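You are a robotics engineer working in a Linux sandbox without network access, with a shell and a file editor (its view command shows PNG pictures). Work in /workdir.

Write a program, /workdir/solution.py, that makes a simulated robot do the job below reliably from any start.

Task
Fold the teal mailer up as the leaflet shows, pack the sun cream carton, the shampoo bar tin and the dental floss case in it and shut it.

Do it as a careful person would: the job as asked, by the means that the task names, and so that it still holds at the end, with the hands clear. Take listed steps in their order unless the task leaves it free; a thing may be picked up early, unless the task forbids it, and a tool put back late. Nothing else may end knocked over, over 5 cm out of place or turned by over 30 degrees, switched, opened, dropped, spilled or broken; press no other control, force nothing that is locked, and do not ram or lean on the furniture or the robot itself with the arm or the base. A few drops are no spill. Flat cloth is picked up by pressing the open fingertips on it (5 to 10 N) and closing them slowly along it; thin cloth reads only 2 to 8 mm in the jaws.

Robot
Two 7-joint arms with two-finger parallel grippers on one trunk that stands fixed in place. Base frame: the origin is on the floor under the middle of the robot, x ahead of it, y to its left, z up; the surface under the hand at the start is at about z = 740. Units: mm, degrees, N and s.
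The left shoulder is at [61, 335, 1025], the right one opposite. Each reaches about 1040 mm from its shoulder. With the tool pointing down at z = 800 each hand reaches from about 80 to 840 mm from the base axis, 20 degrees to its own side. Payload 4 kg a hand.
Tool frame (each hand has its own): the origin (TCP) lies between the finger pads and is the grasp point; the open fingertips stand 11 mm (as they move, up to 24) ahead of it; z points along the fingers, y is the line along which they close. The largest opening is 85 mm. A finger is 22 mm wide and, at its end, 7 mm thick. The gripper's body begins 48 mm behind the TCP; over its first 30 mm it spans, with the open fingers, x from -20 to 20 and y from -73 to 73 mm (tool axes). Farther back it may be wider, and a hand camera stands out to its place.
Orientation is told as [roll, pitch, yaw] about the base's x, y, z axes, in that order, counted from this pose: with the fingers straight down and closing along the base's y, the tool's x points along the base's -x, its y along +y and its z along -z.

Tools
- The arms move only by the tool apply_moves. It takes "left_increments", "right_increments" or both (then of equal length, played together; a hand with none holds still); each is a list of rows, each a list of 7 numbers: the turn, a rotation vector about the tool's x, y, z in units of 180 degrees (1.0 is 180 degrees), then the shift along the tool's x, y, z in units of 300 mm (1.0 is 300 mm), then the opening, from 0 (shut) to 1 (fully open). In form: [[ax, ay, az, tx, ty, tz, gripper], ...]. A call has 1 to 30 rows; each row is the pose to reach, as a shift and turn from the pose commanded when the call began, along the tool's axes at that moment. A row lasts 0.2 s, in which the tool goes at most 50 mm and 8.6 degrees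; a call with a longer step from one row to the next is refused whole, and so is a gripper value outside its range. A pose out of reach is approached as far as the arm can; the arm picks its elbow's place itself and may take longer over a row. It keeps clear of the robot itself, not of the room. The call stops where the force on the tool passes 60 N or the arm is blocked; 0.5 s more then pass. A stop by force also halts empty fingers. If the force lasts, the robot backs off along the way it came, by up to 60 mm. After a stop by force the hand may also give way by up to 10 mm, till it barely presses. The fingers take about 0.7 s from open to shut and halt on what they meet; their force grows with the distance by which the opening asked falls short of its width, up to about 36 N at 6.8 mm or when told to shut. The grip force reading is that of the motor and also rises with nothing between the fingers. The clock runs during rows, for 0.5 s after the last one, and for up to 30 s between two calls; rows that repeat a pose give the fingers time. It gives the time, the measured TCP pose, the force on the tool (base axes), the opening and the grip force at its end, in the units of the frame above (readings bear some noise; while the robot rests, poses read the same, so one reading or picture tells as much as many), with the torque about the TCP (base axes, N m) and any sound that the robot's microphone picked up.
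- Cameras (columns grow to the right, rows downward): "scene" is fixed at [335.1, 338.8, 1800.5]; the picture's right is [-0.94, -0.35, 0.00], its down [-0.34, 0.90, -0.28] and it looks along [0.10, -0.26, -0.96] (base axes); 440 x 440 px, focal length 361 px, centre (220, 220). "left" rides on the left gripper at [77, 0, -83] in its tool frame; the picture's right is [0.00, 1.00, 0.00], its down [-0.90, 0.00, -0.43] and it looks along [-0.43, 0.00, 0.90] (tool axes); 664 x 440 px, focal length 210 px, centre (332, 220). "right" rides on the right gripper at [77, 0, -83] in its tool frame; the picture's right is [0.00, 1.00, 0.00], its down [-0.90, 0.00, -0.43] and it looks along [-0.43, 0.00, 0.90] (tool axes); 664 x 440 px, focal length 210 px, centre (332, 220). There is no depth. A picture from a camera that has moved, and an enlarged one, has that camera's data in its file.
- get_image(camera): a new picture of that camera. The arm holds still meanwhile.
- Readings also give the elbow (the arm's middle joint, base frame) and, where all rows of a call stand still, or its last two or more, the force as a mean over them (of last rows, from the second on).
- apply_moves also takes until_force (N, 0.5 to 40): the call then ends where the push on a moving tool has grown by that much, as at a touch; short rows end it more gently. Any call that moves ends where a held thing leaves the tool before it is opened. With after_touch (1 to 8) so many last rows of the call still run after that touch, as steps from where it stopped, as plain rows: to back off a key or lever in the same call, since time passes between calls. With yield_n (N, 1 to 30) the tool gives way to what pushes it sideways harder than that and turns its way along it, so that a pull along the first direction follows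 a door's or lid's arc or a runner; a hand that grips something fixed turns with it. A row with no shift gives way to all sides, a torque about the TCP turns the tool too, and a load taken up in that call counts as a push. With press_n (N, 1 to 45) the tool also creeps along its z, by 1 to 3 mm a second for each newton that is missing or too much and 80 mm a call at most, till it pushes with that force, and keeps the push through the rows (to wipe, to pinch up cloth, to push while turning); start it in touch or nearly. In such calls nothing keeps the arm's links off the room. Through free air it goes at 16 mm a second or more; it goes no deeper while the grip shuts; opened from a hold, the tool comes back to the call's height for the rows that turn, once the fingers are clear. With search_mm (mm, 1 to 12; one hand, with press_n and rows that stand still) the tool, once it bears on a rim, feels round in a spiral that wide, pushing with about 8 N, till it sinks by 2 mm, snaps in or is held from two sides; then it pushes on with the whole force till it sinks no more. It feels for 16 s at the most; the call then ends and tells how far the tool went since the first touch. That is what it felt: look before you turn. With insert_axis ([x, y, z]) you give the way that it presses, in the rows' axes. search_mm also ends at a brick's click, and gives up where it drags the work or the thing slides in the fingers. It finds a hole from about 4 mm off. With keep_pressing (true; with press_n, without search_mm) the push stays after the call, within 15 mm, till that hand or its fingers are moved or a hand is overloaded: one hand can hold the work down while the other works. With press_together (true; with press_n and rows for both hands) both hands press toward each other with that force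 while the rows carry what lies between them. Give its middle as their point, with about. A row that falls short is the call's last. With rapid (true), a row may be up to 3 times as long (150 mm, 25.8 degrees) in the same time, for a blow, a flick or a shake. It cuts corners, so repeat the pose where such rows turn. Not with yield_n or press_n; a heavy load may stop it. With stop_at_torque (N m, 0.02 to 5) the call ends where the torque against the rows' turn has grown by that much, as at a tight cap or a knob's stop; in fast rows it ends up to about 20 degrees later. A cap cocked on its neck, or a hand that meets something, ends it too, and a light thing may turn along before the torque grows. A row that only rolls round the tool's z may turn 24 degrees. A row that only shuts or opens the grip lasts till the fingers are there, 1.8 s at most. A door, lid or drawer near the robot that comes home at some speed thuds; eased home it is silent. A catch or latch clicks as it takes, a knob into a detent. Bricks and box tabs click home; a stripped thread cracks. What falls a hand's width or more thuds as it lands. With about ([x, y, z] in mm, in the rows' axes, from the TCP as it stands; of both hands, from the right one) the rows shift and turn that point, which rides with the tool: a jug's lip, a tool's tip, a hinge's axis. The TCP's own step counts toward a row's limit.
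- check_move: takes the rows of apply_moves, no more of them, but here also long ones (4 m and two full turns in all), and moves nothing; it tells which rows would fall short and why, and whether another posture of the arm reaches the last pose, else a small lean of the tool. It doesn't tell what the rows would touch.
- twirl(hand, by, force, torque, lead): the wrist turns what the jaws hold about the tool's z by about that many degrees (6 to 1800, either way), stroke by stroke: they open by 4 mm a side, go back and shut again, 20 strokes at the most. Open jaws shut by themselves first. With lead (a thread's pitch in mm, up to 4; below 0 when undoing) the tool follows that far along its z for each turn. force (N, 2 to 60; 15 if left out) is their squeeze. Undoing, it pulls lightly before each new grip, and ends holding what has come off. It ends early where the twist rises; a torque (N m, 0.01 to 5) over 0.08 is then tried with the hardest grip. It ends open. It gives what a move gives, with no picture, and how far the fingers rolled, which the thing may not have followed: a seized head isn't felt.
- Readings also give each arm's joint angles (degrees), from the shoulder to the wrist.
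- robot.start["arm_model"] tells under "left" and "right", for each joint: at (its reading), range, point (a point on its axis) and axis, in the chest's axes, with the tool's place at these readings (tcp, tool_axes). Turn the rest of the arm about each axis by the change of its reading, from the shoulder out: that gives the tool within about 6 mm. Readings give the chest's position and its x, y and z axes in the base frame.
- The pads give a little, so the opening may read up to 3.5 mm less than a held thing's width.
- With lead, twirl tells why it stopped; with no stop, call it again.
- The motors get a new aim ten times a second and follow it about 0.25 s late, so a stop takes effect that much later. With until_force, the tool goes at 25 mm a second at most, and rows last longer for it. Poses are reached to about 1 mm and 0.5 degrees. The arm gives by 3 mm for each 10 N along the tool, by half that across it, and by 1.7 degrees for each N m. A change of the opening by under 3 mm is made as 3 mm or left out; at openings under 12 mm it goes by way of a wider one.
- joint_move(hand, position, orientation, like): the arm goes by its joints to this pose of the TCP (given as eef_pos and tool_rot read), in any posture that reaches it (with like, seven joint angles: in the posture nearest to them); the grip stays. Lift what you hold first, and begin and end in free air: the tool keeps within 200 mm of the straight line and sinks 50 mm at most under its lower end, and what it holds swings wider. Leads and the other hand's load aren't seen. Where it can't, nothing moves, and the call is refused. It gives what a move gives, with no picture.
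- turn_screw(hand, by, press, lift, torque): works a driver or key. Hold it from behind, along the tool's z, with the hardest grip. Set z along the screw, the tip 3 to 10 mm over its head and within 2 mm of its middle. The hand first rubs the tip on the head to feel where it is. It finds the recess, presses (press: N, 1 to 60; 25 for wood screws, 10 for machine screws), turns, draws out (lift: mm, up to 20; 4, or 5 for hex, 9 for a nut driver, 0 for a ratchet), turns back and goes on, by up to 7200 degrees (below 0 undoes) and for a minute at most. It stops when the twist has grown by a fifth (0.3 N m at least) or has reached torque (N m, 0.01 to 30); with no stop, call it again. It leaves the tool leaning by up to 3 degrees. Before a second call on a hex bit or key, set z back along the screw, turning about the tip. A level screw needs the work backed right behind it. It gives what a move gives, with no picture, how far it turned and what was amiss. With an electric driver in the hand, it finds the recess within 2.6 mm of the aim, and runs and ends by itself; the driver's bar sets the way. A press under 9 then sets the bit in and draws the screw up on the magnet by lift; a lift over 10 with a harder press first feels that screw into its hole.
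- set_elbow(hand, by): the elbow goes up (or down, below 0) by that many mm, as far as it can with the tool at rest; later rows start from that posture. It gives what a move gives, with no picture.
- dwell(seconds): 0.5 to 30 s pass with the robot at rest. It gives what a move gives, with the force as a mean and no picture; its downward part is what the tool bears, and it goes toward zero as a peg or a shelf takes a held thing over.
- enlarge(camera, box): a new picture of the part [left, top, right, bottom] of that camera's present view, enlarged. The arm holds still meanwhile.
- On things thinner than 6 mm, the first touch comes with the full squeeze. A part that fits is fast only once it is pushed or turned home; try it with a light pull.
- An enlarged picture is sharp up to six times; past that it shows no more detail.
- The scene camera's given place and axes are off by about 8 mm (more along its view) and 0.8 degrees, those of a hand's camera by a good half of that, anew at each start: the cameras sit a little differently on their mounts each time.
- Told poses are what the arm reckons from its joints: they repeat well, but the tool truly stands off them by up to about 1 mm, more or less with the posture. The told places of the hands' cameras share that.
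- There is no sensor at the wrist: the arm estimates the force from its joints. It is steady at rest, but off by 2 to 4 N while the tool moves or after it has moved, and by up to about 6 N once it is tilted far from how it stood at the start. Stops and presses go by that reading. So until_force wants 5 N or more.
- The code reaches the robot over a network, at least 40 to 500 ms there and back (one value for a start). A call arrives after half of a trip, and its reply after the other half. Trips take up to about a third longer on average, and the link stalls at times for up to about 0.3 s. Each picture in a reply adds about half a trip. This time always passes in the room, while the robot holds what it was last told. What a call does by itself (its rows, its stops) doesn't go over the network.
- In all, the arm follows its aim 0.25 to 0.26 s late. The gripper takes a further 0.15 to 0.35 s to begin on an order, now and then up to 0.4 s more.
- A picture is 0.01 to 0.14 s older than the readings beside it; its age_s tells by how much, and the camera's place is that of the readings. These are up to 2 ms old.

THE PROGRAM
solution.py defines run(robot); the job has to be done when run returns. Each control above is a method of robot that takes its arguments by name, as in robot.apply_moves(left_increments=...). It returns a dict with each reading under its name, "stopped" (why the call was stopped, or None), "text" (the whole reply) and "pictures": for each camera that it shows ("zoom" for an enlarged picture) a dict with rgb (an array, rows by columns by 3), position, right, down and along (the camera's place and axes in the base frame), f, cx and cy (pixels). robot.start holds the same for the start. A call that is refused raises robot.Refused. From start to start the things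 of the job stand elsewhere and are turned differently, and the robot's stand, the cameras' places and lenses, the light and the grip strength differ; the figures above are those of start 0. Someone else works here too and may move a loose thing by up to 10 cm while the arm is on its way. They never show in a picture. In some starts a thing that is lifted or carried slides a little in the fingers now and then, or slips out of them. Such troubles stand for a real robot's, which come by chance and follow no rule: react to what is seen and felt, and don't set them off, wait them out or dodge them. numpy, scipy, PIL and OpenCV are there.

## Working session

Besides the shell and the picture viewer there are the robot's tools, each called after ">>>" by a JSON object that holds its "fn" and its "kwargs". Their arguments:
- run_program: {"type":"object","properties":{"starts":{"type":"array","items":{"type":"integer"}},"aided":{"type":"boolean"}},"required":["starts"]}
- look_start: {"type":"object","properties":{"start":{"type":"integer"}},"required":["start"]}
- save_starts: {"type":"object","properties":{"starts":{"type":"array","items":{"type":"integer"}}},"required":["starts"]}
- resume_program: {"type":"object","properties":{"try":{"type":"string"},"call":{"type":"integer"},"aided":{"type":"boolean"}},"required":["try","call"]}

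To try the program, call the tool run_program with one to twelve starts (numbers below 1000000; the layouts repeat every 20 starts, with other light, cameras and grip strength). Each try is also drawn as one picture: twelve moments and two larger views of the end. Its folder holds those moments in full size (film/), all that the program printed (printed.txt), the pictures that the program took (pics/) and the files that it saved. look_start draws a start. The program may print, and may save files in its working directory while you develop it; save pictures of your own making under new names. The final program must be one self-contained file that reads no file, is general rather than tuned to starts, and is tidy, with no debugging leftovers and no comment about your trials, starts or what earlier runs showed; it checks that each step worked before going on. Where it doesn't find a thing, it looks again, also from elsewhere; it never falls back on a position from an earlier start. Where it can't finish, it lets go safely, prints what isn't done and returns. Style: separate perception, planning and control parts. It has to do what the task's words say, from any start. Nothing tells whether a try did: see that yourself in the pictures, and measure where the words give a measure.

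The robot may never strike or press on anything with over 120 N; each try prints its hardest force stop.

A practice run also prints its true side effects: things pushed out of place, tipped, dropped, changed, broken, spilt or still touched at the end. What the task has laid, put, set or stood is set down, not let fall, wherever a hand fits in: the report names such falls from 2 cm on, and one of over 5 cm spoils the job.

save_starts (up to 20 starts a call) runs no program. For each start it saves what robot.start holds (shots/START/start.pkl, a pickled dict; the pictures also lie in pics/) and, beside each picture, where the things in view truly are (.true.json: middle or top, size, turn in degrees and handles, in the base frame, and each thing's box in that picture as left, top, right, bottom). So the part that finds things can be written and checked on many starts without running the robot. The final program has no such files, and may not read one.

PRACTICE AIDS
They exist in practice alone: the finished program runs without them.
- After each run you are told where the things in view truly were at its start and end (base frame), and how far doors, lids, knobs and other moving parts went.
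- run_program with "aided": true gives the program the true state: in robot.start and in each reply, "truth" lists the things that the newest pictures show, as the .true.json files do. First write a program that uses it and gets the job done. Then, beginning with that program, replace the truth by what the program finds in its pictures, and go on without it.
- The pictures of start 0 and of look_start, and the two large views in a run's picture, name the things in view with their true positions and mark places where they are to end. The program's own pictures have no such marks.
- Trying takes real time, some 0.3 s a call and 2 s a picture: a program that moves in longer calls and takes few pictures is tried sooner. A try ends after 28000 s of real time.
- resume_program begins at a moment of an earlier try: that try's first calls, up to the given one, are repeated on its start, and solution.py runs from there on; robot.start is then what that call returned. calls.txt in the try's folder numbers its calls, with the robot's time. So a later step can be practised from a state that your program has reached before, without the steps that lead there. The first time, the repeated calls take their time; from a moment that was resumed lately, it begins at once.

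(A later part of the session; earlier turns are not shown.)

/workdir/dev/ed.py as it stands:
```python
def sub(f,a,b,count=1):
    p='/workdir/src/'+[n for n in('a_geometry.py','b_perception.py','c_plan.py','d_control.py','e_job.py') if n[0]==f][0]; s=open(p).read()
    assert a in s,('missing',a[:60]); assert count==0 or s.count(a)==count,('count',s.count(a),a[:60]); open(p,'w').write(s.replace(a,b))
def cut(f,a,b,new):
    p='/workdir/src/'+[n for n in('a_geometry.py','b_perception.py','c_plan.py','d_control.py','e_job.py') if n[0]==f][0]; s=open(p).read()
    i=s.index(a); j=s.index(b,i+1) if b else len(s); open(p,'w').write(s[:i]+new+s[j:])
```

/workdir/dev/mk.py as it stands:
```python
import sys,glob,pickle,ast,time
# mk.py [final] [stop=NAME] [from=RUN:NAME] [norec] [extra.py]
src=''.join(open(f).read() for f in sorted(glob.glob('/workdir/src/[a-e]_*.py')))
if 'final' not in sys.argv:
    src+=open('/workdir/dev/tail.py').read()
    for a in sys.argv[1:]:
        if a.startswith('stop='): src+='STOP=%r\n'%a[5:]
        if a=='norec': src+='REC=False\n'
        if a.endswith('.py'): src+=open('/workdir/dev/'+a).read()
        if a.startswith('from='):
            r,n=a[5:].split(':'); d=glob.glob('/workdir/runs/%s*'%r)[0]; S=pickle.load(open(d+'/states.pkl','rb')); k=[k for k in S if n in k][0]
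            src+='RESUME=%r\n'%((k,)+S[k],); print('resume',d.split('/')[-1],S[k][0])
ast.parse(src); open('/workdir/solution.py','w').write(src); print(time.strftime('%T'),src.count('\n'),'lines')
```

>>> {"fn": "run_program", "kwargs": {"starts": [0,7,2,8,9,10], "aided": true}}

```text
start 0: the program ran to its end; ended at 541 s after 271 calls; force stops 0; side effects: none; picture: runs/038_start0/film.png
truly, at the start (base frame, mm): teal mailer middle [355.0, 145.0, 741.0], turned -99.0 degrees; sun cream carton middle [333.0, -232.0, 756.0], turned -76.0 degrees; teal mailer inside top [359.0, 145.0, 743.0], turned -99.0 degrees; shampoo bar tin middle [410.0, -205.0, 755.0], turned -87.0 degrees; dental floss case middle [497.0, -209.0, 754.0], turned -73.0 degrees; toiletry board middle [417.0, -216.0, 745.0], turned -79.0 degrees; teal mailer back wall middle [457.0, 130.0, 741.0], turned to -0.0 degrees (shut 90.0, open 0.0); teal mailer lid middle [557.0, 114.0, 741.0], turned to 0.0 degrees (shut 90.0, open 0.0); teal mailer right back ear middle [435.0, -4.0, 741.0], turned to 0.0 degrees (shut 90.0, open 0.0); teal mailer left back ear middle [476.0, 263.0, 741.0], turned to 0.0 degrees (shut 90.0, open 0.0); teal mailer right lid wing middle [538.0, -9.0, 741.0], turned to 0.0 degrees (shut 90.0, open 0.0); teal mailer right outer wall middle [332.0, 2.0, 741.0], turned to 0.0 degrees (shut 90.0, open 0.0); teal mailer left lid wing middle [576.0, 237.0, 741.0], turned to 0.0 degrees (shut 90.0, open 0.0); teal mailer left outer wall middle [377.0, 289.0, 741.0], turned to 0.0 degrees (shut 90.0, open 0.0); teal mailer right inner wall middle [320.0, -76.0, 741.0], turned to 0.0 degrees (shut 90.0, open 0.0); teal mailer front wall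 middle [253.0, 161.0, 741.0], turned to 0.0 degrees (shut 90.0, open 0.0)
truly, at the end (base frame, mm): toiletry board middle [417.0, -216.0, 745.0], turned -79.0 degrees; teal mailer back wall middle [449.0, 208.0, 778.0], turned to 91.0 degrees (shut 90.0, open 0.0); teal mailer front wall middle [448.0, 76.0, 778.0], turned to 89.3 degrees (shut 90.0, open 0.0); teal mailer tuck flap middle [448.0, 79.0, 777.0], turned to 88.7 degrees (shut 90.0, open 0.0); teal mailer lid middle [448.0, 143.0, 812.0], turned to 91.0 degrees (shut 90.0, open 0.0); teal mailer left wall top middle [343.0, 143.0, 815.0], turned to 89.6 degrees (shut 90.0, open 0.0); teal mailer right wall top middle [554.0, 142.0, 815.0], turned to 87.8 degrees (shut 90.0, open 0.0); teal mailer left lid wing middle [351.0, 144.0, 785.0], turned to 89.2 degrees (shut 90.0, open 0.0); teal mailer left inner wall middle [347.0, 143.0, 779.0], turned to 89.8 degrees (shut 90.0, open 0.0); teal mailer right inner wall middle [550.0, 142.0, 779.0], turned to 91.7 degrees (shut 90.0, open 0.0); teal mailer left outer wall middle [340.0, 143.0, 778.0], turned to 89.6 degrees (shut 90.0, open 0.0); teal mailer right outer wall middle [557.0, 142.0, 778.0], turned to 89.6 degrees (shut 90.0, open 0.0); mailer leaflet middle [844.0, 245.0, 873.0], turned -92.0 degrees
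truly, parts that move: teal mailer back wall turns from 90 (shut) to 0 (open) degrees: -0 at the start, -0 to 139.1 on the way, 91 at the end; teal mailer lid turns from 90 (shut) to 0 (open) degrees: 0 at the start, -42.2 to 91 on the way, 91 at the end; teal mailer right back ear turns from 90 (shut) to 0 (open) degrees: 0 at the start, -0.8 to 159.8 on the way, 89.6 at the end; teal mailer left back ear turns from 90 (shut) to 0 (open) degrees: 0 at the start, -6.8 to 162.6 on the way, 89.6 at the end; teal mailer right lid wing turns from 90 (shut) to 0 (open) degrees: 0 at the start, 0 to 165 on the way, 89.2 at the end; teal mailer right outer wall turns from 90 (shut) to 0 (open) degrees: 0 at the start, 0 to 90.3 on the way, 89.6 at the end; teal mailer left lid wing turns from 90 (shut) to 0 (open) degrees: 0 at the start, -0.7 to 164.6 on the way, 89.2 at the end; teal mailer left outer wall turns from 90 (shut) to 0 (open) degrees: 0 at the start, 0 to 90.3 on the way, 89.6 at the end
The mailer is folded, packed and shut.

start 7: the program ran to its end; ended at 508 s after 271 calls; force stops 0; side effects: none; picture: runs/038_start7/film.png
truly, at the start (base frame, mm): teal mailer middle [402.0, 225.0, 741.0], turned -113.0 degrees; sun cream carton middle [345.0, -215.0, 756.0], turned -77.0 degrees; teal mailer inside top [405.0, 224.0, 743.0], turned -113.0 degrees; shampoo bar tin middle [422.0, -189.0, 755.0], turned -88.0 degrees; dental floss case middle [509.0, -195.0, 754.0], turned -74.0 degrees; teal mailer back wall middle [496.0, 185.0, 741.0], turned to -0.0 degrees (shut 90.0, open 0.0); teal mailer lid middle [590.0, 145.0, 741.0], turned to 0.0 degrees (shut 90.0, open 0.0); teal mailer right back ear middle [442.0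, 61.0, 741.0], turned to 0.0 degrees (shut 90.0, open 0.0); teal mailer left back ear middle [548.0, 310.0, 741.0], turned to 0.0 degrees (shut 90.0, open 0.0); teal mailer right lid wing middle [541.0, 30.0, 741.0], turned to 0.0 degrees (shut 90.0, open 0.0); teal mailer left lid wing middle [639.0, 259.0, 741.0], turned to 0.0 degrees (shut 90.0, open 0.0); teal mailer tuck flap middle [680.0, 107.0, 741.0], turned to -0.0 degrees (shut 90.0, open 0.0); teal mailer right outer wall middle [345.0, 92.0, 741.0], turned to 0.0 degrees (shut 90.0, open 0.0); toiletry board middle [429.0, -200.0, 745.0], turned -80.0 degrees; teal mailer left outer wall middle [458.0, 359.0, 741.0], turned to 0.0 degrees (shut 90.0, open 0.0); teal mailer right wall top middle [329.0, 55.0, 741.0], turned to 0.0 degrees (shut 90.0, open 0.0)
truly, at the end (base frame, mm): toiletry board middle [429.0, -200.0, 745.0], turned -80.0 degrees; teal mailer back wall middle [451.0, 205.0, 778.0], turned to 91.0 degrees (shut 90.0, open 0.0); teal mailer front wall middle [448.0, 72.0, 778.0], turned to 89.3 degrees (shut 90.0, open 0.0); teal mailer lid middle [449.0, 139.0, 812.0], turned to 91.0 degrees (shut 90.0, open 0.0); teal mailer left wall top middle [344.0, 142.0, 815.0], turned to 87.2 degrees (shut 90.0, open 0.0); teal mailer right wall top middle [554.0, 137.0, 815.0], turned to 89.0 degrees (shut 90.0, open 0.0); teal mailer left lid wing middle [352.0, 142.0, 785.0], turned to 90.1 degrees (shut 90.0, open 0.0); teal mailer left inner wall middle [348.0, 141.0, 779.0], turned to 92.2 degrees (shut 90.0, open 0.0); teal mailer right inner wall middle [551.0, 137.0, 779.0], turned to 90.5 degrees (shut 90.0, open 0.0); teal mailer left outer wall middle [341.0, 142.0, 778.0],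 turned to 89.6 degrees (shut 90.0, open 0.0); teal mailer right outer wall middle [558.0, 137.0, 778.0], turned to 89.6 degrees (shut 90.0, open 0.0)
truly, parts that move: teal mailer back wall turns from 90 (shut) to 0 (open) degrees: -0 at the start, -0 to 139.6 on the way, 91 at the end; teal mailer lid turns from 90 (shut) to 0 (open) degrees: 0 at the start, -42.9 to 91 on the way, 91 at the end; teal mailer right back ear turns from 90 (shut) to 0 (open) degrees: 0 at the start, -0.7 to 160.7 on the way, 89.6 at the end; teal mailer left back ear turns from 90 (shut) to 0 (open) degrees: 0 at the start, -7.3 to 162.5 on the way, 89.6 at the end; teal mailer right lid wing turns from 90 (shut) to 0 (open) degrees: 0 at the start, 0 to 167.4 on the way, 89.8 at the end; teal mailer left lid wing turns from 90 (shut) to 0 (open) degrees: 0 at the start, -0.6 to 164.9 on the way, 90.1 at the end; teal mailer tuck flap turns from 90 (shut) to 0 (open) degrees: -0 at the start, -0 to 111.6 on the way, 88.6 at the end; teal mailer right outer wall turns from 90 (shut) to 0 (open) degrees: 0 at the start, -0.1 to 90.3 on the way, 89.6 at the end
The mailer is folded, packed and shut.

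start 2: the program ran to its end; ended at 506 s after 272 calls; force stops 0; side effects: none; picture: runs/038_start2/film.png
truly, at the start (base frame, mm): teal mailer middle [430.0, 208.0, 741.0], turned -113.0 degrees; sun cream carton middle [575.0, -291.0, 756.0], turned 4.0 degrees; teal mailer inside top [434.0, 207.0, 743.0], turned -113.0 degrees; shampoo bar tin middle [561.0, -211.0, 755.0], turned -7.0 degrees; dental floss case middle [580.0, -125.0, 754.0], turned 7.0 degrees; toiletry board middle [573.0, -206.0, 745.0], turned 1.0 degrees; teal mailer back wall middle [525.0, 168.0, 741.0], turned to -0.0 degrees (shut 90.0, open 0.0); teal mailer right outer wall middle [374.0, 75.0, 741.0], turned to 0.0 degrees (shut 90.0, open 0.0); teal mailer right back ear middle [471.0, 44.0, 741.0], turned to 0.0 degrees (shut 90.0, open 0.0); teal mailer right wall top middle [358.0, 38.0, 741.0], turned to 0.0 degrees (shut 90.0, open 0.0); teal mailer front wall middle [335.0, 248.0, 741.0], turned to 0.0 degrees (shut 90.0, open 0.0); teal mailer right front ear middle [284.0, 123.0, 741.0], turned to -0.0 degrees (shut 90.0, open 0.0); teal mailer right inner wall middle [343.0, 2.0, 741.0], turned to 0.0 degrees (shut 90.0, open 0.0); teal mailer lid middle [618.0, 129.0, 741.0], turned to 0.0 degrees (shut 90.0, open 0.0); teal mailer right lid wing middle [571.0, 14.0, 741.0], turned to 0.0 degrees (shut 90.0, open 0.0); teal mailer left back ear middle [576.0, 293.0, 741.0], turned to 0.0 degrees (shut 90.0, open 0.0)
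truly, at the end (base frame, mm): teal mailer front wall middle [446.0, 71.0, 778.0], turned to 89.3 degrees (shut 90.0, open 0.0); teal mailer back wall middle [449.0, 204.0, 778.0], turned to 91.0 degrees (shut 90.0, open 0.0); toiletry board middle [573.0, -206.0, 745.0], turned 1.0 degrees; teal mailer lid middle [448.0, 139.0, 812.0], turned to 91.1 degrees (shut 90.0, open 0.0); teal mailer right wall top middle [553.0, 136.0, 815.0], turned to 87.3 degrees (shut 90.0, open 0.0); teal mailer left wall top middle [343.0, 141.0, 815.0], turned to 87.7 degrees (shut 90.0, open 0.0); teal mailer right inner wall middle [549.0, 136.0, 779.0], turned to 92.2 degrees (shut 90.0, open 0.0); teal mailer left inner wall middle [346.0, 140.0, 779.0], turned to 91.8 degrees (shut 90.0, open 0.0); teal mailer right outer wall middle [556.0, 136.0, 778.0], turned to 89.6 degrees (shut 90.0, open 0.0); teal mailer left outer wall middle [339.0, 141.0, 778.0], turned to 89.6 degrees (shut 90.0, open 0.0)
truly, parts that move: teal mailer back wall turns from 90 (shut) to 0 (open) degrees: -0 at the start, -0 to 140.6 on the way, 91 at the end; teal mailer right outer wall turns from 90 (shut) to 0 (open) degrees: 0 at the start, -0.2 to 90.3 on the way, 89.6 at the end; teal mailer right back ear turns from 90 (shut) to 0 (open) degrees: 0 at the start, -0.7 to 161.7 on the way, 89.6 at the end; teal mailer right wall top turns from 90 (shut) to 0 (open) degrees: 0 at the start, 0 to 97.9 on the way, 87.3 at the end; teal mailer front wall turns from 90 (shut) to 0 (open) degrees: 0 at the start, 0 to 141.1 on the way, 89.3 at the end; teal mailer right front ear turns from 90 (shut) to 0 (open) degrees: -0 at the start, -12.6 to 160.7 on the way, 89.6 at the end; teal mailer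 right inner wall turns from 90 (shut) to 0 (open) degrees: 0 at the start, 0 to 107.9 on the way, 92.2 at the end; teal mailer lid turns from 90 (shut) to 0 (open) degrees: 0 at the start, -43.7 to 91.1 on the way, 91.1 at the end
The mailer is folded, packed and shut.

start 8: the program ran to its end; ended at 515 s after 270 calls; force stops 0; side effects: none; picture: runs/038_start8/film.png
truly, at the start (base frame, mm): teal mailer middle [448.0, 259.0, 741.0], turned -91.0 degrees; sun cream carton middle [404.0, -118.0, 756.0], turned -88.0 degrees; teal mailer inside top [452.0, 259.0, 743.0], turned -91.0 degrees; shampoo bar tin middle [485.0, -107.0, 755.0], turned -99.0 degrees; dental floss case middle [569.0, -129.0, 754.0], turned -85.0 degrees; toiletry board middle [489.0, -119.0, 745.0], turned -91.0 degrees; teal mailer left outer wall middle [451.0, 404.0, 741.0], turned to 0.0 degrees (shut 90.0, open 0.0); teal mailer left back ear middle [552.0, 393.0, 741.0], turned to 0.0 degrees (shut 90.0, open 0.0); teal mailer left wall top middle [452.0, 444.0, 741.0], turned to 0.0 degrees (shut 90.0, open 0.0); teal mailer back wall middle [552.0, 258.0, 741.0], turned to -0.0 degrees (shut 90.0, open 0.0); teal mailer left inner wall middle [452.0, 484.0, 741.0], turned to 0.0 degrees (shut 90.0, open 0.0); teal mailer left front ear middle [349.0, 396.0, 741.0], turned to -0.0 degrees (shut 90.0, open 0.0); teal mailer front wall middle [346.0, 261.0, 741.0], turned to 0.0 degrees (shut 90.0, open 0.0); teal mailer left lid wing middle [656.0, 381.0, 741.0], turned to 0.0 degrees (shut 90.0, open 0.0); teal mailer right inner wall middle [445.0, 35.0, 741.0], turned to 0.0 degrees (shut 90.0, open 0.0); teal mailer lid middle [653.0, 256.0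, 741.0], turned to 0.0 degrees (shut 90.0, open 0.0)
truly, at the end (base frame, mm): toiletry board middle [489.0, -119.0, 745.0], turned -91.0 degrees; teal mailer back wall middle [450.0, 205.0, 778.0], turned to 91.0 degrees (shut 90.0, open 0.0); teal mailer front wall middle [449.0, 72.0, 778.0], turned to 89.3 degrees (shut 90.0, open 0.0); teal mailer lid middle [450.0, 140.0, 812.0], turned to 91.0 degrees (shut 90.0, open 0.0); teal mailer left wall top middle [345.0, 140.0, 815.0], turned to 87.4 degrees (shut 90.0, open 0.0); teal mailer right wall top middle [555.0, 139.0, 815.0], turned to 88.9 degrees (shut 90.0, open 0.0); teal mailer left lid wing middle [352.0, 141.0, 785.0], turned to 89.3 degrees (shut 90.0, open 0.0); teal mailer left inner wall middle [348.0, 140.0, 779.0], turned to 92.0 degrees (shut 90.0, open 0.0); teal mailer right inner wall middle [551.0, 139.0, 779.0], turned to 90.5 degrees (shut 90.0, open 0.0); teal mailer left outer wall middle [341.0, 140.0, 778.0], turned to 89.6 degrees (shut 90.0, open 0.0); teal mailer right outer wall middle [558.0, 139.0, 778.0], turned to 89.6 degrees (shut 90.0, open 0.0)
truly, parts that move: teal mailer left outer wall turns from 90 (shut) to 0 (open) degrees: 0 at the start, -0.1 to 90.3 on the way, 89.6 at the end; teal mailer left back ear turns from 90 (shut) to 0 (open) degrees: 0 at the start, -8.3 to 159.8 on the way, 89.6 at the end; teal mailer left wall top turns from 90 (shut) to 0 (open) degrees: 0 at the start, 0 to 99.4 on the way, 87.4 at the end; teal mailer back wall turns from 90 (shut) to 0 (open) degrees: -0 at the start, -0 to 140 on the way, 91 at the end; teal mailer left inner wall turns from 90 (shut) to 0 (open) degrees: 0 at the start, 0 to 108 on the way, 92 at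 the end; teal mailer left front ear turns from 90 (shut) to 0 (open) degrees: -0 at the start, -11.9 to 160.2 on the way, 89.6 at the end; teal mailer front wall turns from 90 (shut) to 0 (open) degrees: 0 at the start, 0 to 140.8 on the way, 89.3 at the end; teal mailer left lid wing turns from 90 (shut) to 0 (open) degrees: 0 at the start, -0.2 to 167.5 on the way, 89.3 at the end
The mailer is folded, packed and shut.

start 9: the program crashed; ended at 116 s after 62 calls; force stops 0; side effects: post box front is still touched; picture: runs/038_start9/film.png
truly, at the start (base frame, mm): teal mailer middle [448.0, 204.0, 741.0], turned -73.0 degrees; sun cream carton middle [586.0, -154.0, 756.0], turned 96.0 degrees; teal mailer inside top [452.0, 205.0, 743.0], turned -73.0 degrees; shampoo bar tin middle [507.0, -169.0, 755.0], turned 85.0 degrees; dental floss case middle [421.0, -153.0, 754.0], turned 99.0 degrees; toiletry board middle [501.0, -158.0, 745.0], turned 93.0 degrees; teal mailer back wall middle [547.0, 234.0, 741.0], turned to -0.0 degrees (shut 90.0, open 0.0); teal mailer right inner wall middle [515.0, -10.0, 741.0], turned to 0.0 degrees (shut 90.0, open 0.0); teal mailer right back ear middle [585.0, 105.0, 741.0], turned to 0.0 degrees (shut 90.0, open 0.0); teal mailer left back ear middle [505.0, 363.0, 741.0], turned to 0.0 degrees (shut 90.0, open 0.0); teal mailer right outer wall middle [491.0, 65.0, 741.0], turned to 0.0 degrees (shut 90.0, open 0.0); teal mailer lid middle [643.0, 264.0, 741.0], turned to 0.0 degrees (shut 90.0, open 0.0); teal mailer front wall middle [350.0, 173.0, 741.0], turned to 0.0 degrees (shut 90.0, open 0.0); teal mailer left outer wall middle [405.0, 342.0, 741.0], turned to 0.0 degrees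 (shut 90.0, open 0.0); teal mailer right wall top middle [503.0, 27.0, 741.0], turned to 0.0 degrees (shut 90.0, open 0.0); teal mailer right lid wing middle [681.0, 146.0, 741.0], turned to 0.0 degrees (shut 90.0, open 0.0)
truly, at the end (base frame, mm): teal mailer middle [457.0, 259.0, 742.0], turned -78.0 degrees; sun cream carton middle [586.0, -154.0, 756.0], turned 96.0 degrees; teal mailer inside top [461.0, 260.0, 743.0], turned -78.0 degrees; shampoo bar tin middle [507.0, -169.0, 755.0], turned 85.0 degrees; dental floss case middle [421.0, -153.0, 754.0], turned 99.0 degrees; teal mailer front wall middle [392.0, 245.0, 778.0], turned to 89.8 degrees (shut 90.0, open 0.0); teal mailer right front ear middle [419.0, 113.0, 777.0], turned to -0.9 degrees (shut 90.0, open 0.0); teal mailer right outer wall middle [487.0, 117.0, 742.0], turned to 0.1 degrees (shut 90.0, open 0.0); teal mailer right wall top middle [495.0, 78.0, 742.0], turned to 0.2 degrees (shut 90.0, open 0.0); teal mailer left front ear middle [364.0, 377.0, 777.0], turned to -0.9 degrees (shut 90.0, open 0.0); teal mailer back wall middle [558.0, 280.0, 742.0], turned to 0.1 degrees (shut 90.0, open 0.0); teal mailer right inner wall middle [503.0, 39.0, 742.0], turned to 0.1 degrees (shut 90.0, open 0.0); teal mailer right back ear middle [585.0, 147.0, 742.0], turned to 0.9 degrees (shut 90.0, open 0.0); teal mailer left outer wall middle [428.0, 401.0, 742.0], turned to 0.1 degrees (shut 90.0, open 0.0); teal mailer left inner wall middle [412.0, 478.0, 742.0], turned to -0.0 degrees (shut 90.0, open 0.0); teal mailer left wall top middle [420.0, 440.0, 742.0], turned to -0.1 degrees (shut 90.0, open 0.0)
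truly, parts that move: teal mailer back wall turns from 90 (shut) to 0 (open) degrees: -0 at the start, -0 to 1.3 on the way, 0.1 at the end; teal mailer right inner wall turns from 90 (shut) to 0 (open) degrees: 0 at the start, 0 to 0.3 on the way, 0.1 at the end; teal mailer right back ear turns from 90 (shut) to 0 (open) degrees: 0 at the start, 0 to 0.9 on the way, 0.9 at the end; teal mailer left back ear turns from 90 (shut) to 0 (open) degrees: 0 at the start, 0 to 0.6 on the way, 0.6 at the end; teal mailer right outer wall turns from 90 (shut) to 0 (open) degrees: 0 at the start, 0 to 0.5 on the way, 0.1 at the end; teal mailer lid turns from 90 (shut) to 0 (open) degrees: 0 at the start, 0 to 1.1 on the way, 1.1 at the end; teal mailer front wall turns from 90 (shut) to 0 (open) degrees: 0 at the start, 0 to 138.5 on the way, 89.8 at the end; teal mailer left outer wall turns from 90 (shut) to 0 (open) degrees: 0 at the start, -0.5 to 0.5 on the way, 0.1 at the end
Could not fold up the back wall: the fingers missed the wing
Traceback (most recent call last):
  File "solution.py", line 1582, in run
    try: job.run()
         ~~~~~~~^^
  File "solution.py", line 1171, in run
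    while steps and self.attempt(*steps[0]):
                    ~~~~~~~~~~~~^^^^^^^^^^^
  File "solution.py", line 1575, in _att
    P('==',name,'call',spy.n,'t=%.0f'%arms.reading['t'],'edge',job.table_edge and round(job.table_edge)); return att(name,*a)
                                                                                                                 ~~~^^^^^^^^^
  File "solution.py", line 1185, in attempt
    if step():
       ~~~~^^
  File "solution.py", line 1327, in fold_back
    take, fold, leave = plan_back(self.grasp(), self.box)
                        ~~~~~~~~~^^^^^^^^^^^^^^^^^^^^^^^^
  File "solution.py", line 787, in plan_back
    fold = [swing(keys, 1) for keys in phases[begun:]]
                                       ~~~~~~^^^^^^^^
TypeError: slice indices must be integers or None or have an __index__ method

start 10: the program ran to its end; ended at 534 s after 284 calls; force stops 0; side effects: none; picture: runs/038_start10/film.png
truly, at the start (base frame, mm): teal mailer middle [441.0, 236.0, 741.0], turned -111.0 degrees; sun cream carton middle [588.0, -230.0, 756.0], turned 89.0 degrees; teal mailer inside top [445.0, 235.0, 743.0], turned -111.0 degrees; shampoo bar tin middle [507.0, -236.0, 755.0], turned 78.0 degrees; dental floss case middle [424.0, -210.0, 754.0], turned 92.0 degrees; toiletry board middle [503.0, -224.0, 745.0], turned 86.0 degrees; teal mailer back wall middle [537.0, 199.0, 741.0], turned to -0.0 degrees (shut 90.0, open 0.0); teal mailer right back ear middle [488.0, 73.0, 741.0], turned to 0.0 degrees (shut 90.0, open 0.0); teal mailer lid middle [632.0, 163.0, 741.0], turned to 0.0 degrees (shut 90.0, open 0.0); teal mailer right lid wing middle [588.0, 46.0, 741.0], turned to 0.0 degrees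 (shut 90.0, open 0.0); teal mailer right outer wall middle [389.0, 101.0, 741.0], turned to 0.0 degrees (shut 90.0, open 0.0); teal mailer left back ear middle [584.0, 326.0, 741.0], turned to 0.0 degrees (shut 90.0, open 0.0); teal mailer right wall top middle [375.0, 63.0, 741.0], turned to 0.0 degrees (shut 90.0, open 0.0); teal mailer left lid wing middle [677.0, 279.0, 741.0], turned to 0.0 degrees (shut 90.0, open 0.0); teal mailer front wall middle [345.0, 273.0, 741.0], turned to 0.0 degrees (shut 90.0, open 0.0); teal mailer left outer wall middle [493.0, 371.0, 741.0], turned to 0.0 degrees (shut 90.0, open 0.0)
truly, at the end (base frame, mm): toiletry board middle [503.0, -224.0, 745.0], turned 86.0 degrees; teal mailer back wall middle [449.0, 206.0, 778.0], turned to 91.0 degrees (shut 90.0, open 0.0); teal mailer front wall middle [448.0, 73.0, 778.0], turned to 89.3 degrees (shut 90.0, open 0.0); teal mailer tuck flap middle [448.0, 76.0, 777.0], turned to 88.7 degrees (shut 90.0, open 0.0); teal mailer lid middle [449.0, 140.0, 812.0], turned to 91.0 degrees (shut 90.0, open 0.0); teal mailer left wall top middle [343.0, 142.0, 815.0], turned to 87.0 degrees (shut 90.0, open 0.0); teal mailer right wall top middle [554.0, 139.0, 815.0], turned to 87.9 degrees (shut 90.0, open 0.0); teal mailer left lid wing middle [351.0, 142.0, 785.0], turned to 89.2 degrees (shut 90.0, open 0.0); teal mailer left inner wall middle [347.0, 141.0, 779.0], turned to 92.5 degrees (shut 90.0, open 0.0); teal mailer right inner wall middle [550.0, 139.0, 779.0], turned to 91.5 degrees (shut 90.0, open 0.0); teal mailer left outer wall middle [340.0, 142.0, 778.0], turned to 89.6 degrees (shut 90.0, open 0.0); teal mailer right outer wall middle [557.0, 139.0, 778.0], turned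 to 89.6 degrees (shut 90.0, open 0.0)
truly, parts that move: teal mailer back wall turns from 90 (shut) to 0 (open) degrees: -0 at the start, -0 to 141 on the way, 91 at the end; teal mailer right back ear turns from 90 (shut) to 0 (open) degrees: 0 at the start, -0.9 to 160.2 on the way, 89.6 at the end; teal mailer lid turns from 90 (shut) to 0 (open) degrees: 0 at the start, -44.5 to 91 on the way, 91 at the end; teal mailer right lid wing turns from 90 (shut) to 0 (open) degrees: 0 at the start, 0 to 168 on the way, 90.1 at the end; teal mailer right outer wall turns from 90 (shut) to 0 (open) degrees: 0 at the start, -1.3 to 90.3 on the way, 89.6 at the end; teal mailer left back ear turns from 90 (shut) to 0 (open) degrees: 0 at the start, -10.4 to 162.7 on the way, 89.6 at the end; teal mailer right wall top turns from 90 (shut) to 0 (open) degrees: 0 at the start, 0 to 98.5 on the way, 87.9 at the end; teal mailer left lid wing turns from 90 (shut) to 0 (open) degrees: 0 at the start, -1 to 165.3 on the way, 89.2 at the end
Could not pack the shampoo bar tin: the fingers missed it
The mailer is folded, packed and shut.
```

```bash
cd /workdir/dev; sed -n '/== fold up the back/,$p' ../runs/038_start9/log.txt | cut -c1-200; for s in 0 7 2 8 10; do sed -n '/== fold up the back/,/== fold in the left/p' ../runs/038_start$s/log.txt | grep -E "fold_back" | sed -n 2,4p | cut -c1-200; done; grep -h EARS ../runs/038_*/log.txt | head -50
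```

```text
== fold up the back wall call 39 t=77 edge 312
40 hold R[-67 -40 40] F[1 1 3] w51 [1 0 -1 0]  
41 hold R[-66 -39 37] F[0 0 3] w3 F=90 [0 0 0 0]  
42 park L[27 285 233] F[0 1 -2] w85  
43 carry R[-28 -10 37] F[0 -1 3] w3 [29 42 12 0]  
44 LOOK fit_ 1: s0.94 err[-1.7 1.2 0.1] 0.0s
45 fold_back L[210 187 167] F[1 1 -1] w59 [2 -1 0 0]  
46 fold_back R[-66 -62 104] F[0 1 2] w3 F=82 [3 -16 1 7]  
47 fold_back L[210 121 86] F[2 1 0] w59  
48 fold_back L[210 116 85] F[2 2 0] w0  
!! Could not fold up the back wall: the fingers missed the wing
49 back_off L[210 116 85] F[2 2 0] w12  
50 back_off L[209 183 105] F[1 1 -2] w12  
51 back_off L[210 183 232] F[1 2 -2] w12  
52 back_off R[-66 -62 104] F[-1 1 3] w15 [3 -16 1 0]  
53 back_off R[-65 -106 158] F[0 -1 4] w15  
54 back_off R[-66 -106 222] F[1 1 2] w15  
55 park L[50 238 232] F[2 0 -1] w85  
56 park R[-50 -237 234] F[0 1 3] w85  
58 LOOK fit_ 2: s0.94 err[-0.9 0.0 0.5] B=0/0 L=-1/1 0.1s
59 hold R[-67 -40 38] F[0 1 2] w51 [1 0 -1 0]  
60 hold R[-66 -39 35] F[1 0 3] w3 F=90 [1 -1 -1 0]  
61 carry R[-68 -23 35] F[0 1 3] w3 [0 14 -2 0]  
62 LOOK fit_ 1: s0.94 err[-0.8 0.4 -0.2] 0.0s
== end t=115 B=0 rI=0 rBE=1 lBE=1 rO=0 L=1 F=90 lO=0 rW=0 rG=0 lI=-0 lW=-0 lG=1 lFE=-1 rFE=-1 T=0
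46 fold_back R[-64 -61 103] F[-1 2 2] w3 rO=2 rI=3 F=83 rW=3 [1 -10 0 19]  
47 fold_back L[210 123 86] F[-3 -1 2] w62 [0 -11 0 19]  
48 fold_back L[210 117 85] F[-3 -1 3] w3 [-1 -11 0 20]  
46 fold_back R[-66 -61 103] F[-1 0 0] w3 rO=2 rW=3 F=83 rI=3 [-1 -11 0 19]  
47 fold_back L[210 121 86] F[0 3 -1] w59 [-2 -11 0 19]  
48 fold_back L[210 116 85] F[0 3 -1] w3  
45 fold_back R[-68 -61 103] F[1 -2 -1] w3 rO=2 rW=3 F=83 rI=3 [-2 -11 0 19]  
46 fold_back L[210 122 85] F[0 0 2] w59  
47 fold_back L[210 117 84] F[0 -1 2] w3 [-3 -11 0 19]  
45 fold_back R[-68 -60 103] F[-2 3 2] w3 F=83 rI=3 rW=3 rO=2 [-2 -11 0 19]  
46 fold_back L[211 123 87] F[-1 -1 0] w62  
47 fold_back L[210 118 85] F[-1 -2 1] w3 [-2 -10 0 19]  
45 fold_back R[-67 -60 104] F[-2 0 1] w3 rO=2 rW=3 F=83 rI=3 [-1 -9 0 19]  
46 fold_back L[211 122 86] F[1 0 0] w59 [0 -11 0 19]  
47 fold_back L[211 117 85] F[1 -1 1] w3 [-1 -10 0 19]  
   EARS lBE=86/83 lFE=88/87
   EARS lBE=86/83 lFE=90/87
   EARS lBE=84/83 lFE=88/87
   EARS rBE=88/88 rFE=90/89
   EARS lBE=84/83 lFE=88/87 rBE=88/88 rFE=90/89
   EARS lBE=84/84 lFE=90/87
   EARS lBE=84/84 lFE=90/87
   EARS lBE=88/85 lFE=88/86
   EARS lBE=88/85 lFE=88/86
   EARS lBE=86/85 lFE=88/86
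   EARS rBE=86/85 rFE=92/89
   EARS lBE=86/85 lFE=88/86 rBE=86/85 rFE=90/89
   EARS lBE=86/85 lFE=88/86
   EARS lBE=86/85 lFE=88/86
   EARS lBE=90/88 lFE=88/86
   EARS lBE=90/88 lFE=88/86
   EARS lBE=88/88 lFE=86/86
   EARS rBE=86/85 rFE=90/87
   EARS lBE=88/88 lFE=86/86 rBE=84/85 rFE=86/87
   EARS lBE=88/88 lFE=84/83
   EARS lBE=90/88 lFE=86/83
   EARS lBE=86/85 lFE=86/86
   EARS lBE=88/85 lFE=88/85
   EARS lBE=86/85 lFE=86/85
   EARS rBE=86/85 rFE=88/87
   EARS lBE=84/84 lFE=86/85 rBE=84/85 rFE=88/87
   EARS lBE=86/84 lFE=86/85
   EARS lBE=86/84 lFE=86/85
   EARS lBE=86/84 lFE=88/86
   EARS lBE=86/84 lFE=88/86
   EARS lBE=84/84 lFE=88/86
   EARS rBE=86/84 rFE=88/86
   EARS lBE=84/84 lFE=88/86 rBE=86/85 rFE=86/86
   EARS lBE=86/84 lFE=88/86
   EARS lBE=86/84 lFE=88/86
```

View /workdir/runs/038_start9/film.png

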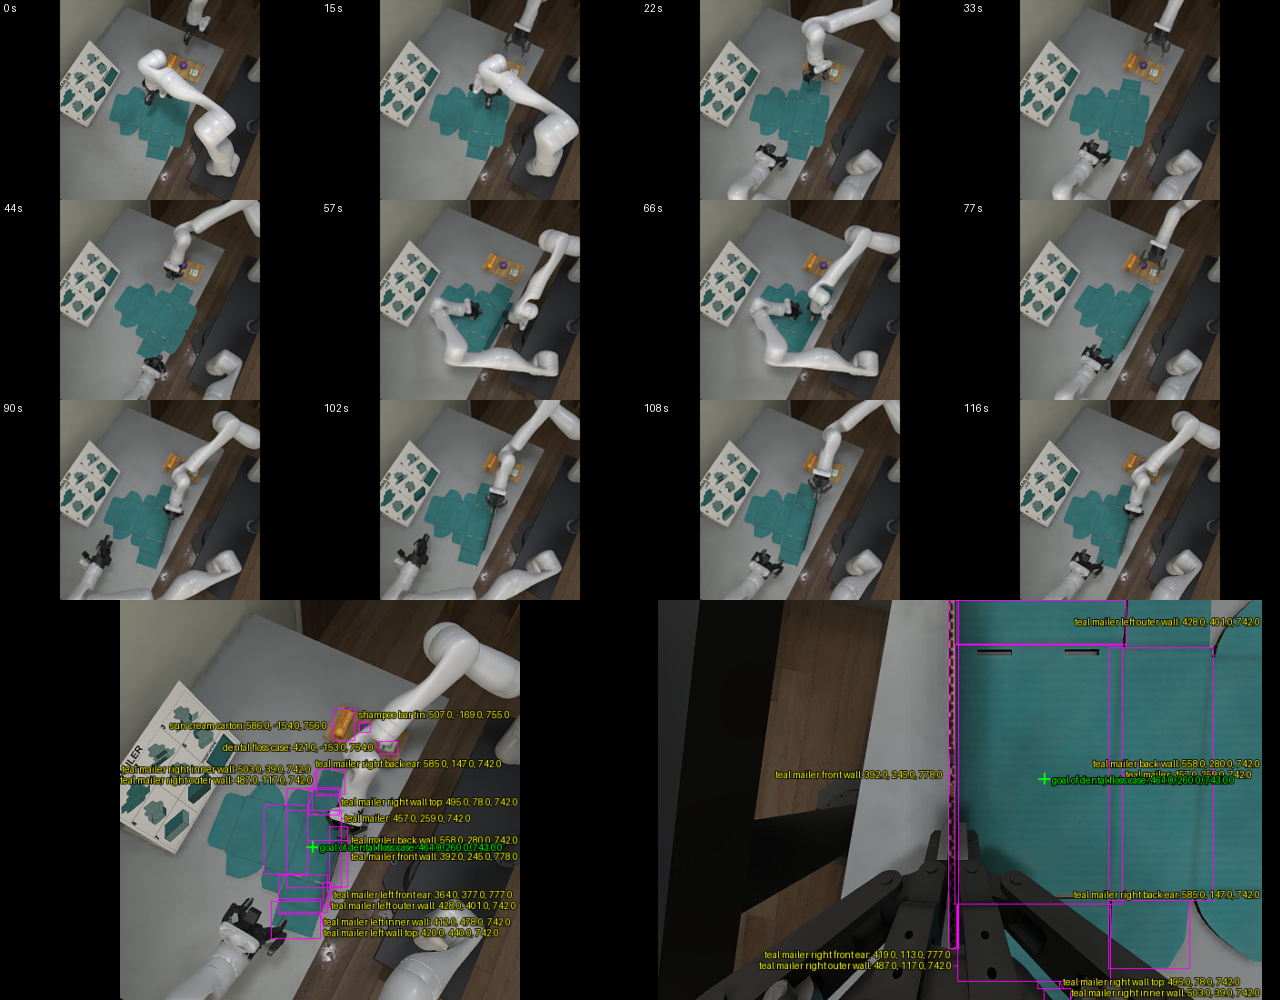

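```bash
cd /workdir/dev; cat > /tmp/e.py <<'E'
from ed import *
sub('c','for keys in phases[begun:]]','for keys in (phases[1:] if begun else phases)]')
E
PYTHONPATH=. python3 /tmp/e.py && python3 mk.py "from=038_start9:back wall" "stop=fold in the right ears"; grep -h "carton\|slip" ../runs/036_start6/log.txt | head; sed -n '/== pack the sun/,/== fold the tuck/p' ../runs/036_start6/log.txt | cut -c1-190
```

```text
resume 038_start9 39
07:45:58 1590 lines
== pack the sun cream carton call 183 t=342 edge 215
!! Could not pack the sun cream carton: stopped in row 16 (right hand): the held thing left the tool; the commanded pose is now the measured one
!! Could not pack the sun cream carton: stopped in row 7 (right hand): the held thing left the tool; the commanded pose is now the measured one
== pack the sun cream carton call 183 t=342 edge 215
184 locate R[-76 -493 157] F[-1 2 3] w83  
185 SEE sun c m0.17 [1 -2] h86 f6
186 pick R[-69 -414 43] F[-2 2 2] w56  
187 pick R[-69 -414 14] F[0 1 0] w56  
188 pick R[-69 -414 11] F[0 1 1] w35  
189 pick R[-69 -414 116] F[-1 3 2] w35  
190 pack R[4 -156 111] F[0 2 1] w0 e145 thud stopped in row 16 (right hand): the held thing left the tool; the commanded
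!! Could not pack the sun cream carton: stopped in row 16 (right hand): the held thing left the tool; the commanded pose is now the measured one
191 back_off R[4 -155 111] F[-1 2 1] w15  
192 back_off R[-5 -155 181] F[-1 3 1] w15  
193 back_off R[-5 -155 196] F[-1 2 1] w15  
194 park R[0 -242 233] F[0 1 2] w85  
196 LOOK fit_ 2: s0.90 err[2.2 -1.0 -0.3] 0.1s
197 locate R[-76 -491 159] F[0 1 0] w85  
198 SEE
199 locate R[-76 -561 160] F[-2 2 2] w85  
200 SEE
201 find R[61 -429 289] F[-1 2 1] w85  
202 SEE
203 find R[141 -259 289] F[-1 4 1] w85  
204 SEE sun c m0.09 [3 -2] h0 f0
205 locate R[-71 -217 270] F[0 3 2] w85  
206 SEE denta m0.09 [1 0] h91 f3 shamp m0.20 [0 -4] h91 f3 sun c m0.09 [3 1] h1 f0
207 pick R[6 -213 37] F[1 3 1] w56  
208 pick R[6 -214 8] F[0 1 1] w56  
209 pick R[5 -214 5] F[0 1 1] w35  
210 pick R[5 -214 109] F[-1 2 0] w35  
211 pack R[4 -229 109] F[0 2 0] w19 e188 thud stopped in row 7 (right hand): the held thing left the tool; the commanded 
!! Could not pack the sun cream carton: stopped in row 7 (right hand): the held thing left the tool; the commanded pose is now the measured one
212 back_off R[4 -228 110] F[1 1 0] w34  
213 back_off R[10 -221 180] F[0 0 0] w34  
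214 back_off R[10 -221 198] F[0 3 1] w34  
215 park R[0 -241 234] F[-1 0 2] w85  
217 LOOK fit_ 2: s0.90 err[3.2 -0.9 -0.3] 0.1s
218 locate R[-72 -216 269] F[-2 1 1] w85 [-3 1 0 0]  
219 SEE denta m0.09 [0 0] h91 f3 shamp m0.19 [1 -4] h118 f3 sun c m0.07 [2 1] h37 f0
220 pick R[5 -226 38] F[0 2 2] w56 [-2 1 0 0]  
221 pick R[5 -226 9] F[0 3 1] w56 [-1 1 1 0]  
222 pick R[4 -227 5] F[0 4 1] w35  
223 pick R[4 -227 111] F[0 3 2] w35  
224 pack R[4 -39 29] F[-1 2 1] w35  
225 pack R[4 -39 9] F[-1 2 1] w35  
226 pack R[4 -39 10] F[-1 1 0] w46  
227 pack R[5 -38 209] F[-1 2 2] w46  
228 pack R[-14 -58 270] F[-1 0 2] w85  
== fold the tuck flap call 229 t=420 edge 215
```

>>> {"fn": "resume_program", "kwargs": {"try": "038_start9", "call": 39, "aided": true}}

```text
start 9: the program ran to its end; ended at 176 s after 49 calls; force stops 0; side effects: post box front is still touched; picture: runs/039_start9/film.png
truly, at the start (base frame, mm): teal mailer middle [448.0, 204.0, 741.0], turned -73.0 degrees; sun cream carton middle [586.0, -154.0, 756.0], turned 96.0 degrees; teal mailer inside top [452.0, 205.0, 743.0], turned -73.0 degrees; shampoo bar tin middle [507.0, -169.0, 755.0], turned 85.0 degrees; dental floss case middle [421.0, -153.0, 754.0], turned 99.0 degrees; toiletry board middle [501.0, -158.0, 745.0], turned 93.0 degrees; teal mailer back wall middle [547.0, 234.0, 741.0], turned to -0.0 degrees (shut 90.0, open 0.0); teal mailer right inner wall middle [515.0, -10.0, 741.0], turned to 0.0 degrees (shut 90.0, open 0.0); teal mailer right back ear middle [585.0, 105.0, 741.0], turned to 0.0 degrees (shut 90.0, open 0.0); teal mailer left back ear middle [505.0, 363.0, 741.0], turned to 0.0 degrees (shut 90.0, open 0.0); teal mailer right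 outer wall middle [491.0, 65.0, 741.0], turned to 0.0 degrees (shut 90.0, open 0.0); teal mailer lid middle [643.0, 264.0, 741.0], turned to 0.0 degrees (shut 90.0, open 0.0); teal mailer front wall middle [350.0, 173.0, 741.0], turned to 0.0 degrees (shut 90.0, open 0.0); teal mailer left outer wall middle [405.0, 342.0, 741.0], turned to 0.0 degrees (shut 90.0, open 0.0); teal mailer right wall top middle [503.0, 27.0, 741.0], turned to 0.0 degrees (shut 90.0, open 0.0); teal mailer right lid wing middle [681.0, 146.0, 741.0], turned to 0.0 degrees (shut 90.0, open 0.0)
truly, at the end (base frame, mm): teal mailer middle [458.0, 260.0, 742.0], turned -78.0 degrees; sun cream carton middle [586.0, -154.0, 756.0], turned 96.0 degrees; teal mailer inside top [462.0, 261.0, 743.0], turned -78.0 degrees; shampoo bar tin middle [507.0, -169.0, 755.0], turned 85.0 degrees; dental floss case middle [421.0, -153.0, 754.0], turned 99.0 degrees; teal mailer front wall middle [393.0, 246.0, 778.0], turned to 89.9 degrees (shut 90.0, open 0.0); teal mailer right front ear middle [420.0, 114.0, 777.0], turned to -0.7 degrees (shut 90.0, open 0.0); teal mailer right outer wall middle [488.0, 118.0, 742.0], turned to 0.1 degrees (shut 90.0, open 0.0); teal mailer back wall middle [537.0, 276.0, 775.0], turned to 67.5 degrees (shut 90.0, open 0.0); teal mailer left front ear middle [400.0, 357.0, 777.0], turned to 86.3 degrees (shut 90.0, open 0.0); teal mailer right wall top middle [496.0, 79.0, 742.0], turned to 1.0 degrees (shut 90.0, open 0.0); teal mailer right back ear middle [564.0, 144.0, 774.0], turned to -0.7 degrees (shut 90.0, open 0.0); teal mailer left lid wing middle [568.0, 411.0, 857.0], turned to 0.6 degrees (shut 90.0, open 0.0); teal mailer left back ear middle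 [487.0, 376.0, 786.0], turned to 84.8 degrees (shut 90.0, open 0.0); teal mailer right inner wall middle [504.0, 41.0, 743.0], turned to 1.1 degrees (shut 90.0, open 0.0); teal mailer left outer wall middle [428.0, 402.0, 742.0], turned to 0.1 degrees (shut 90.0, open 0.0)
truly, parts that move: teal mailer back wall turns from 90 (shut) to 0 (open) degrees: -0 at the start, -0.1 to 139.2 on the way, 67.5 at the end; teal mailer right inner wall turns from 90 (shut) to 0 (open) degrees: 0 at the start, 0 to 3.8 on the way, 1.1 at the end; teal mailer right back ear turns from 90 (shut) to 0 (open) degrees: 0 at the start, -0.8 to 0.9 on the way, -0.7 at the end; teal mailer left back ear turns from 90 (shut) to 0 (open) degrees: 0 at the start, -6.8 to 159.7 on the way, 84.8 at the end; teal mailer right outer wall turns from 90 (shut) to 0 (open) degrees: 0 at the start, -0.2 to 2 on the way, 0.1 at the end; teal mailer lid turns from 90 (shut) to 0 (open) degrees: 0 at the start, -42.2 to 25.1 on the way, -20.5 at the end; teal mailer front wall turns from 90 (shut) to 0 (open) degrees: 0 at the start, 0 to 138.5 on the way, 89.9 at the end; teal mailer left outer wall turns from 90 (shut) to 0 (open) degrees: 0 at the start, -0.5 to 0.6 on the way, 0.1 at the end
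Could not fold up the back wall: the fingers missed the wing
```

```bash
cd /workdir/dev; cut -c1-170 ../runs/039_start9/log.txt | sed -n 1,36p
```

```text
== fold up the back wall call 39 t=78 edge 312
40 hold R[-67 -40 39] F[0 1 3] w51 F=81 [1 0 -1 0]  
41 hold R[-67 -39 36] F[-1 1 2] w3 F=90 [0 0 0 0]  
42 park L[27 285 233] F[1 1 -1] w85  
43 carry R[-28 -11 36] F[0 -1 3] w3 [28 41 12 0]  
44 LOOK fit_ 1: s0.95 err[-0.4 0.7 0.2] 0.0s
45 fold_back L[210 187 167] F[2 1 -1] w59 [0 -1 0 0]  
46 fold_back R[-67 -61 104] F[-2 0 2] w3 F=83 [1 -16 0 8]  
47 fold_back L[210 120 86] F[1 2 0] w59 [2 -15 0 8]  
48 fold_back L[209 116 84] F[1 2 1] w0  
!! Could not fold up the back wall: the fingers missed the wing
49 back_off L[209 116 84] F[1 2 1] w12  
50 back_off L[209 183 106] F[2 2 -1] w12  
51 back_off L[210 182 233] F[1 2 -1] w12  
52 back_off R[-66 -60 104] F[-1 2 3] w15 F=81 [2 -16 0 0]  
53 back_off R[-66 -105 158] F[1 0 4] w15  
54 back_off R[-65 -106 221] F[0 0 1] w15  
55 park L[50 236 234] F[2 0 -1] w85  
56 park R[-51 -237 233] F[0 0 3] w85  
58 LOOK fit_ 2: s0.94 err[-1.3 0.8 0.3] B=1/-0 L=-1/1 0.1s
59 hold R[-67 -40 38] F[0 0 2] w51 [1 -1 0 0]  
60 hold R[-67 -39 35] F[0 0 2] w3 F=90 [0 -1 0 0]  
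61 carry R[-66 -23 35] F[0 2 2] w3 [2 15 0 0]  
62 LOOK fit_ 1: s0.94 err[-1.7 0.4 0.1] 0.0s
63 fold_back L[211 188 166] F[0 2 -1] w59 [2 0 0 0]  
64 fold_back R[-66 -61 102] F[-1 1 2] w3 rI=3 rW=3 rO=2 F=83 [1 -12 0 19]  
65 fold_back L[210 121 85] F[2 3 0] w59 [0 -11 0 19]  
66 fold_back L[211 116 84] F[2 2 0] w3  
67 fold_back L[172 126 107] F[9 4 2] w3 e4 R[-69 -39 35] F[-6 -1 4] w3 rW=1 F=99 B=15 lG=10 L=25 [-4 0 1 9]  
68 fold_back L[69 126 148] F[5 4 1] w3 R[-68 -39 35] F[-5 -1 2] w3 F=91 B=83 lG=1 L=7 [-1 -1 0 1]  
69 fold_back L[16 126 135] F[3 6 10] w3 e5 R[-73 -39 34] F[-2 -2 1] w3 F=80 B=122 L=-25 [-1 -1 1 0]  
70 fold_back L[0 125 122] F[1 7 14] w3 e6 R[-73 -40 35] F[-2 -2 1] w3 rO=-0 lBE=-3 B=138 L=-40  
72 fold_back L[111 124 137] F[2 3 0] w3 R[-65 -39 35] F[-2 0 4] w3 lBE=-1 F=90 B=85 L=-24 [2 0 0 0]  
73 fold_back L[110 130 137] F[1 2 0] w60 B=72 L=-22  
74 fold_back L[111 210 137] F[2 2 0] w60  
75 park L[51 238 232] F[1 0 -3] w85  
```

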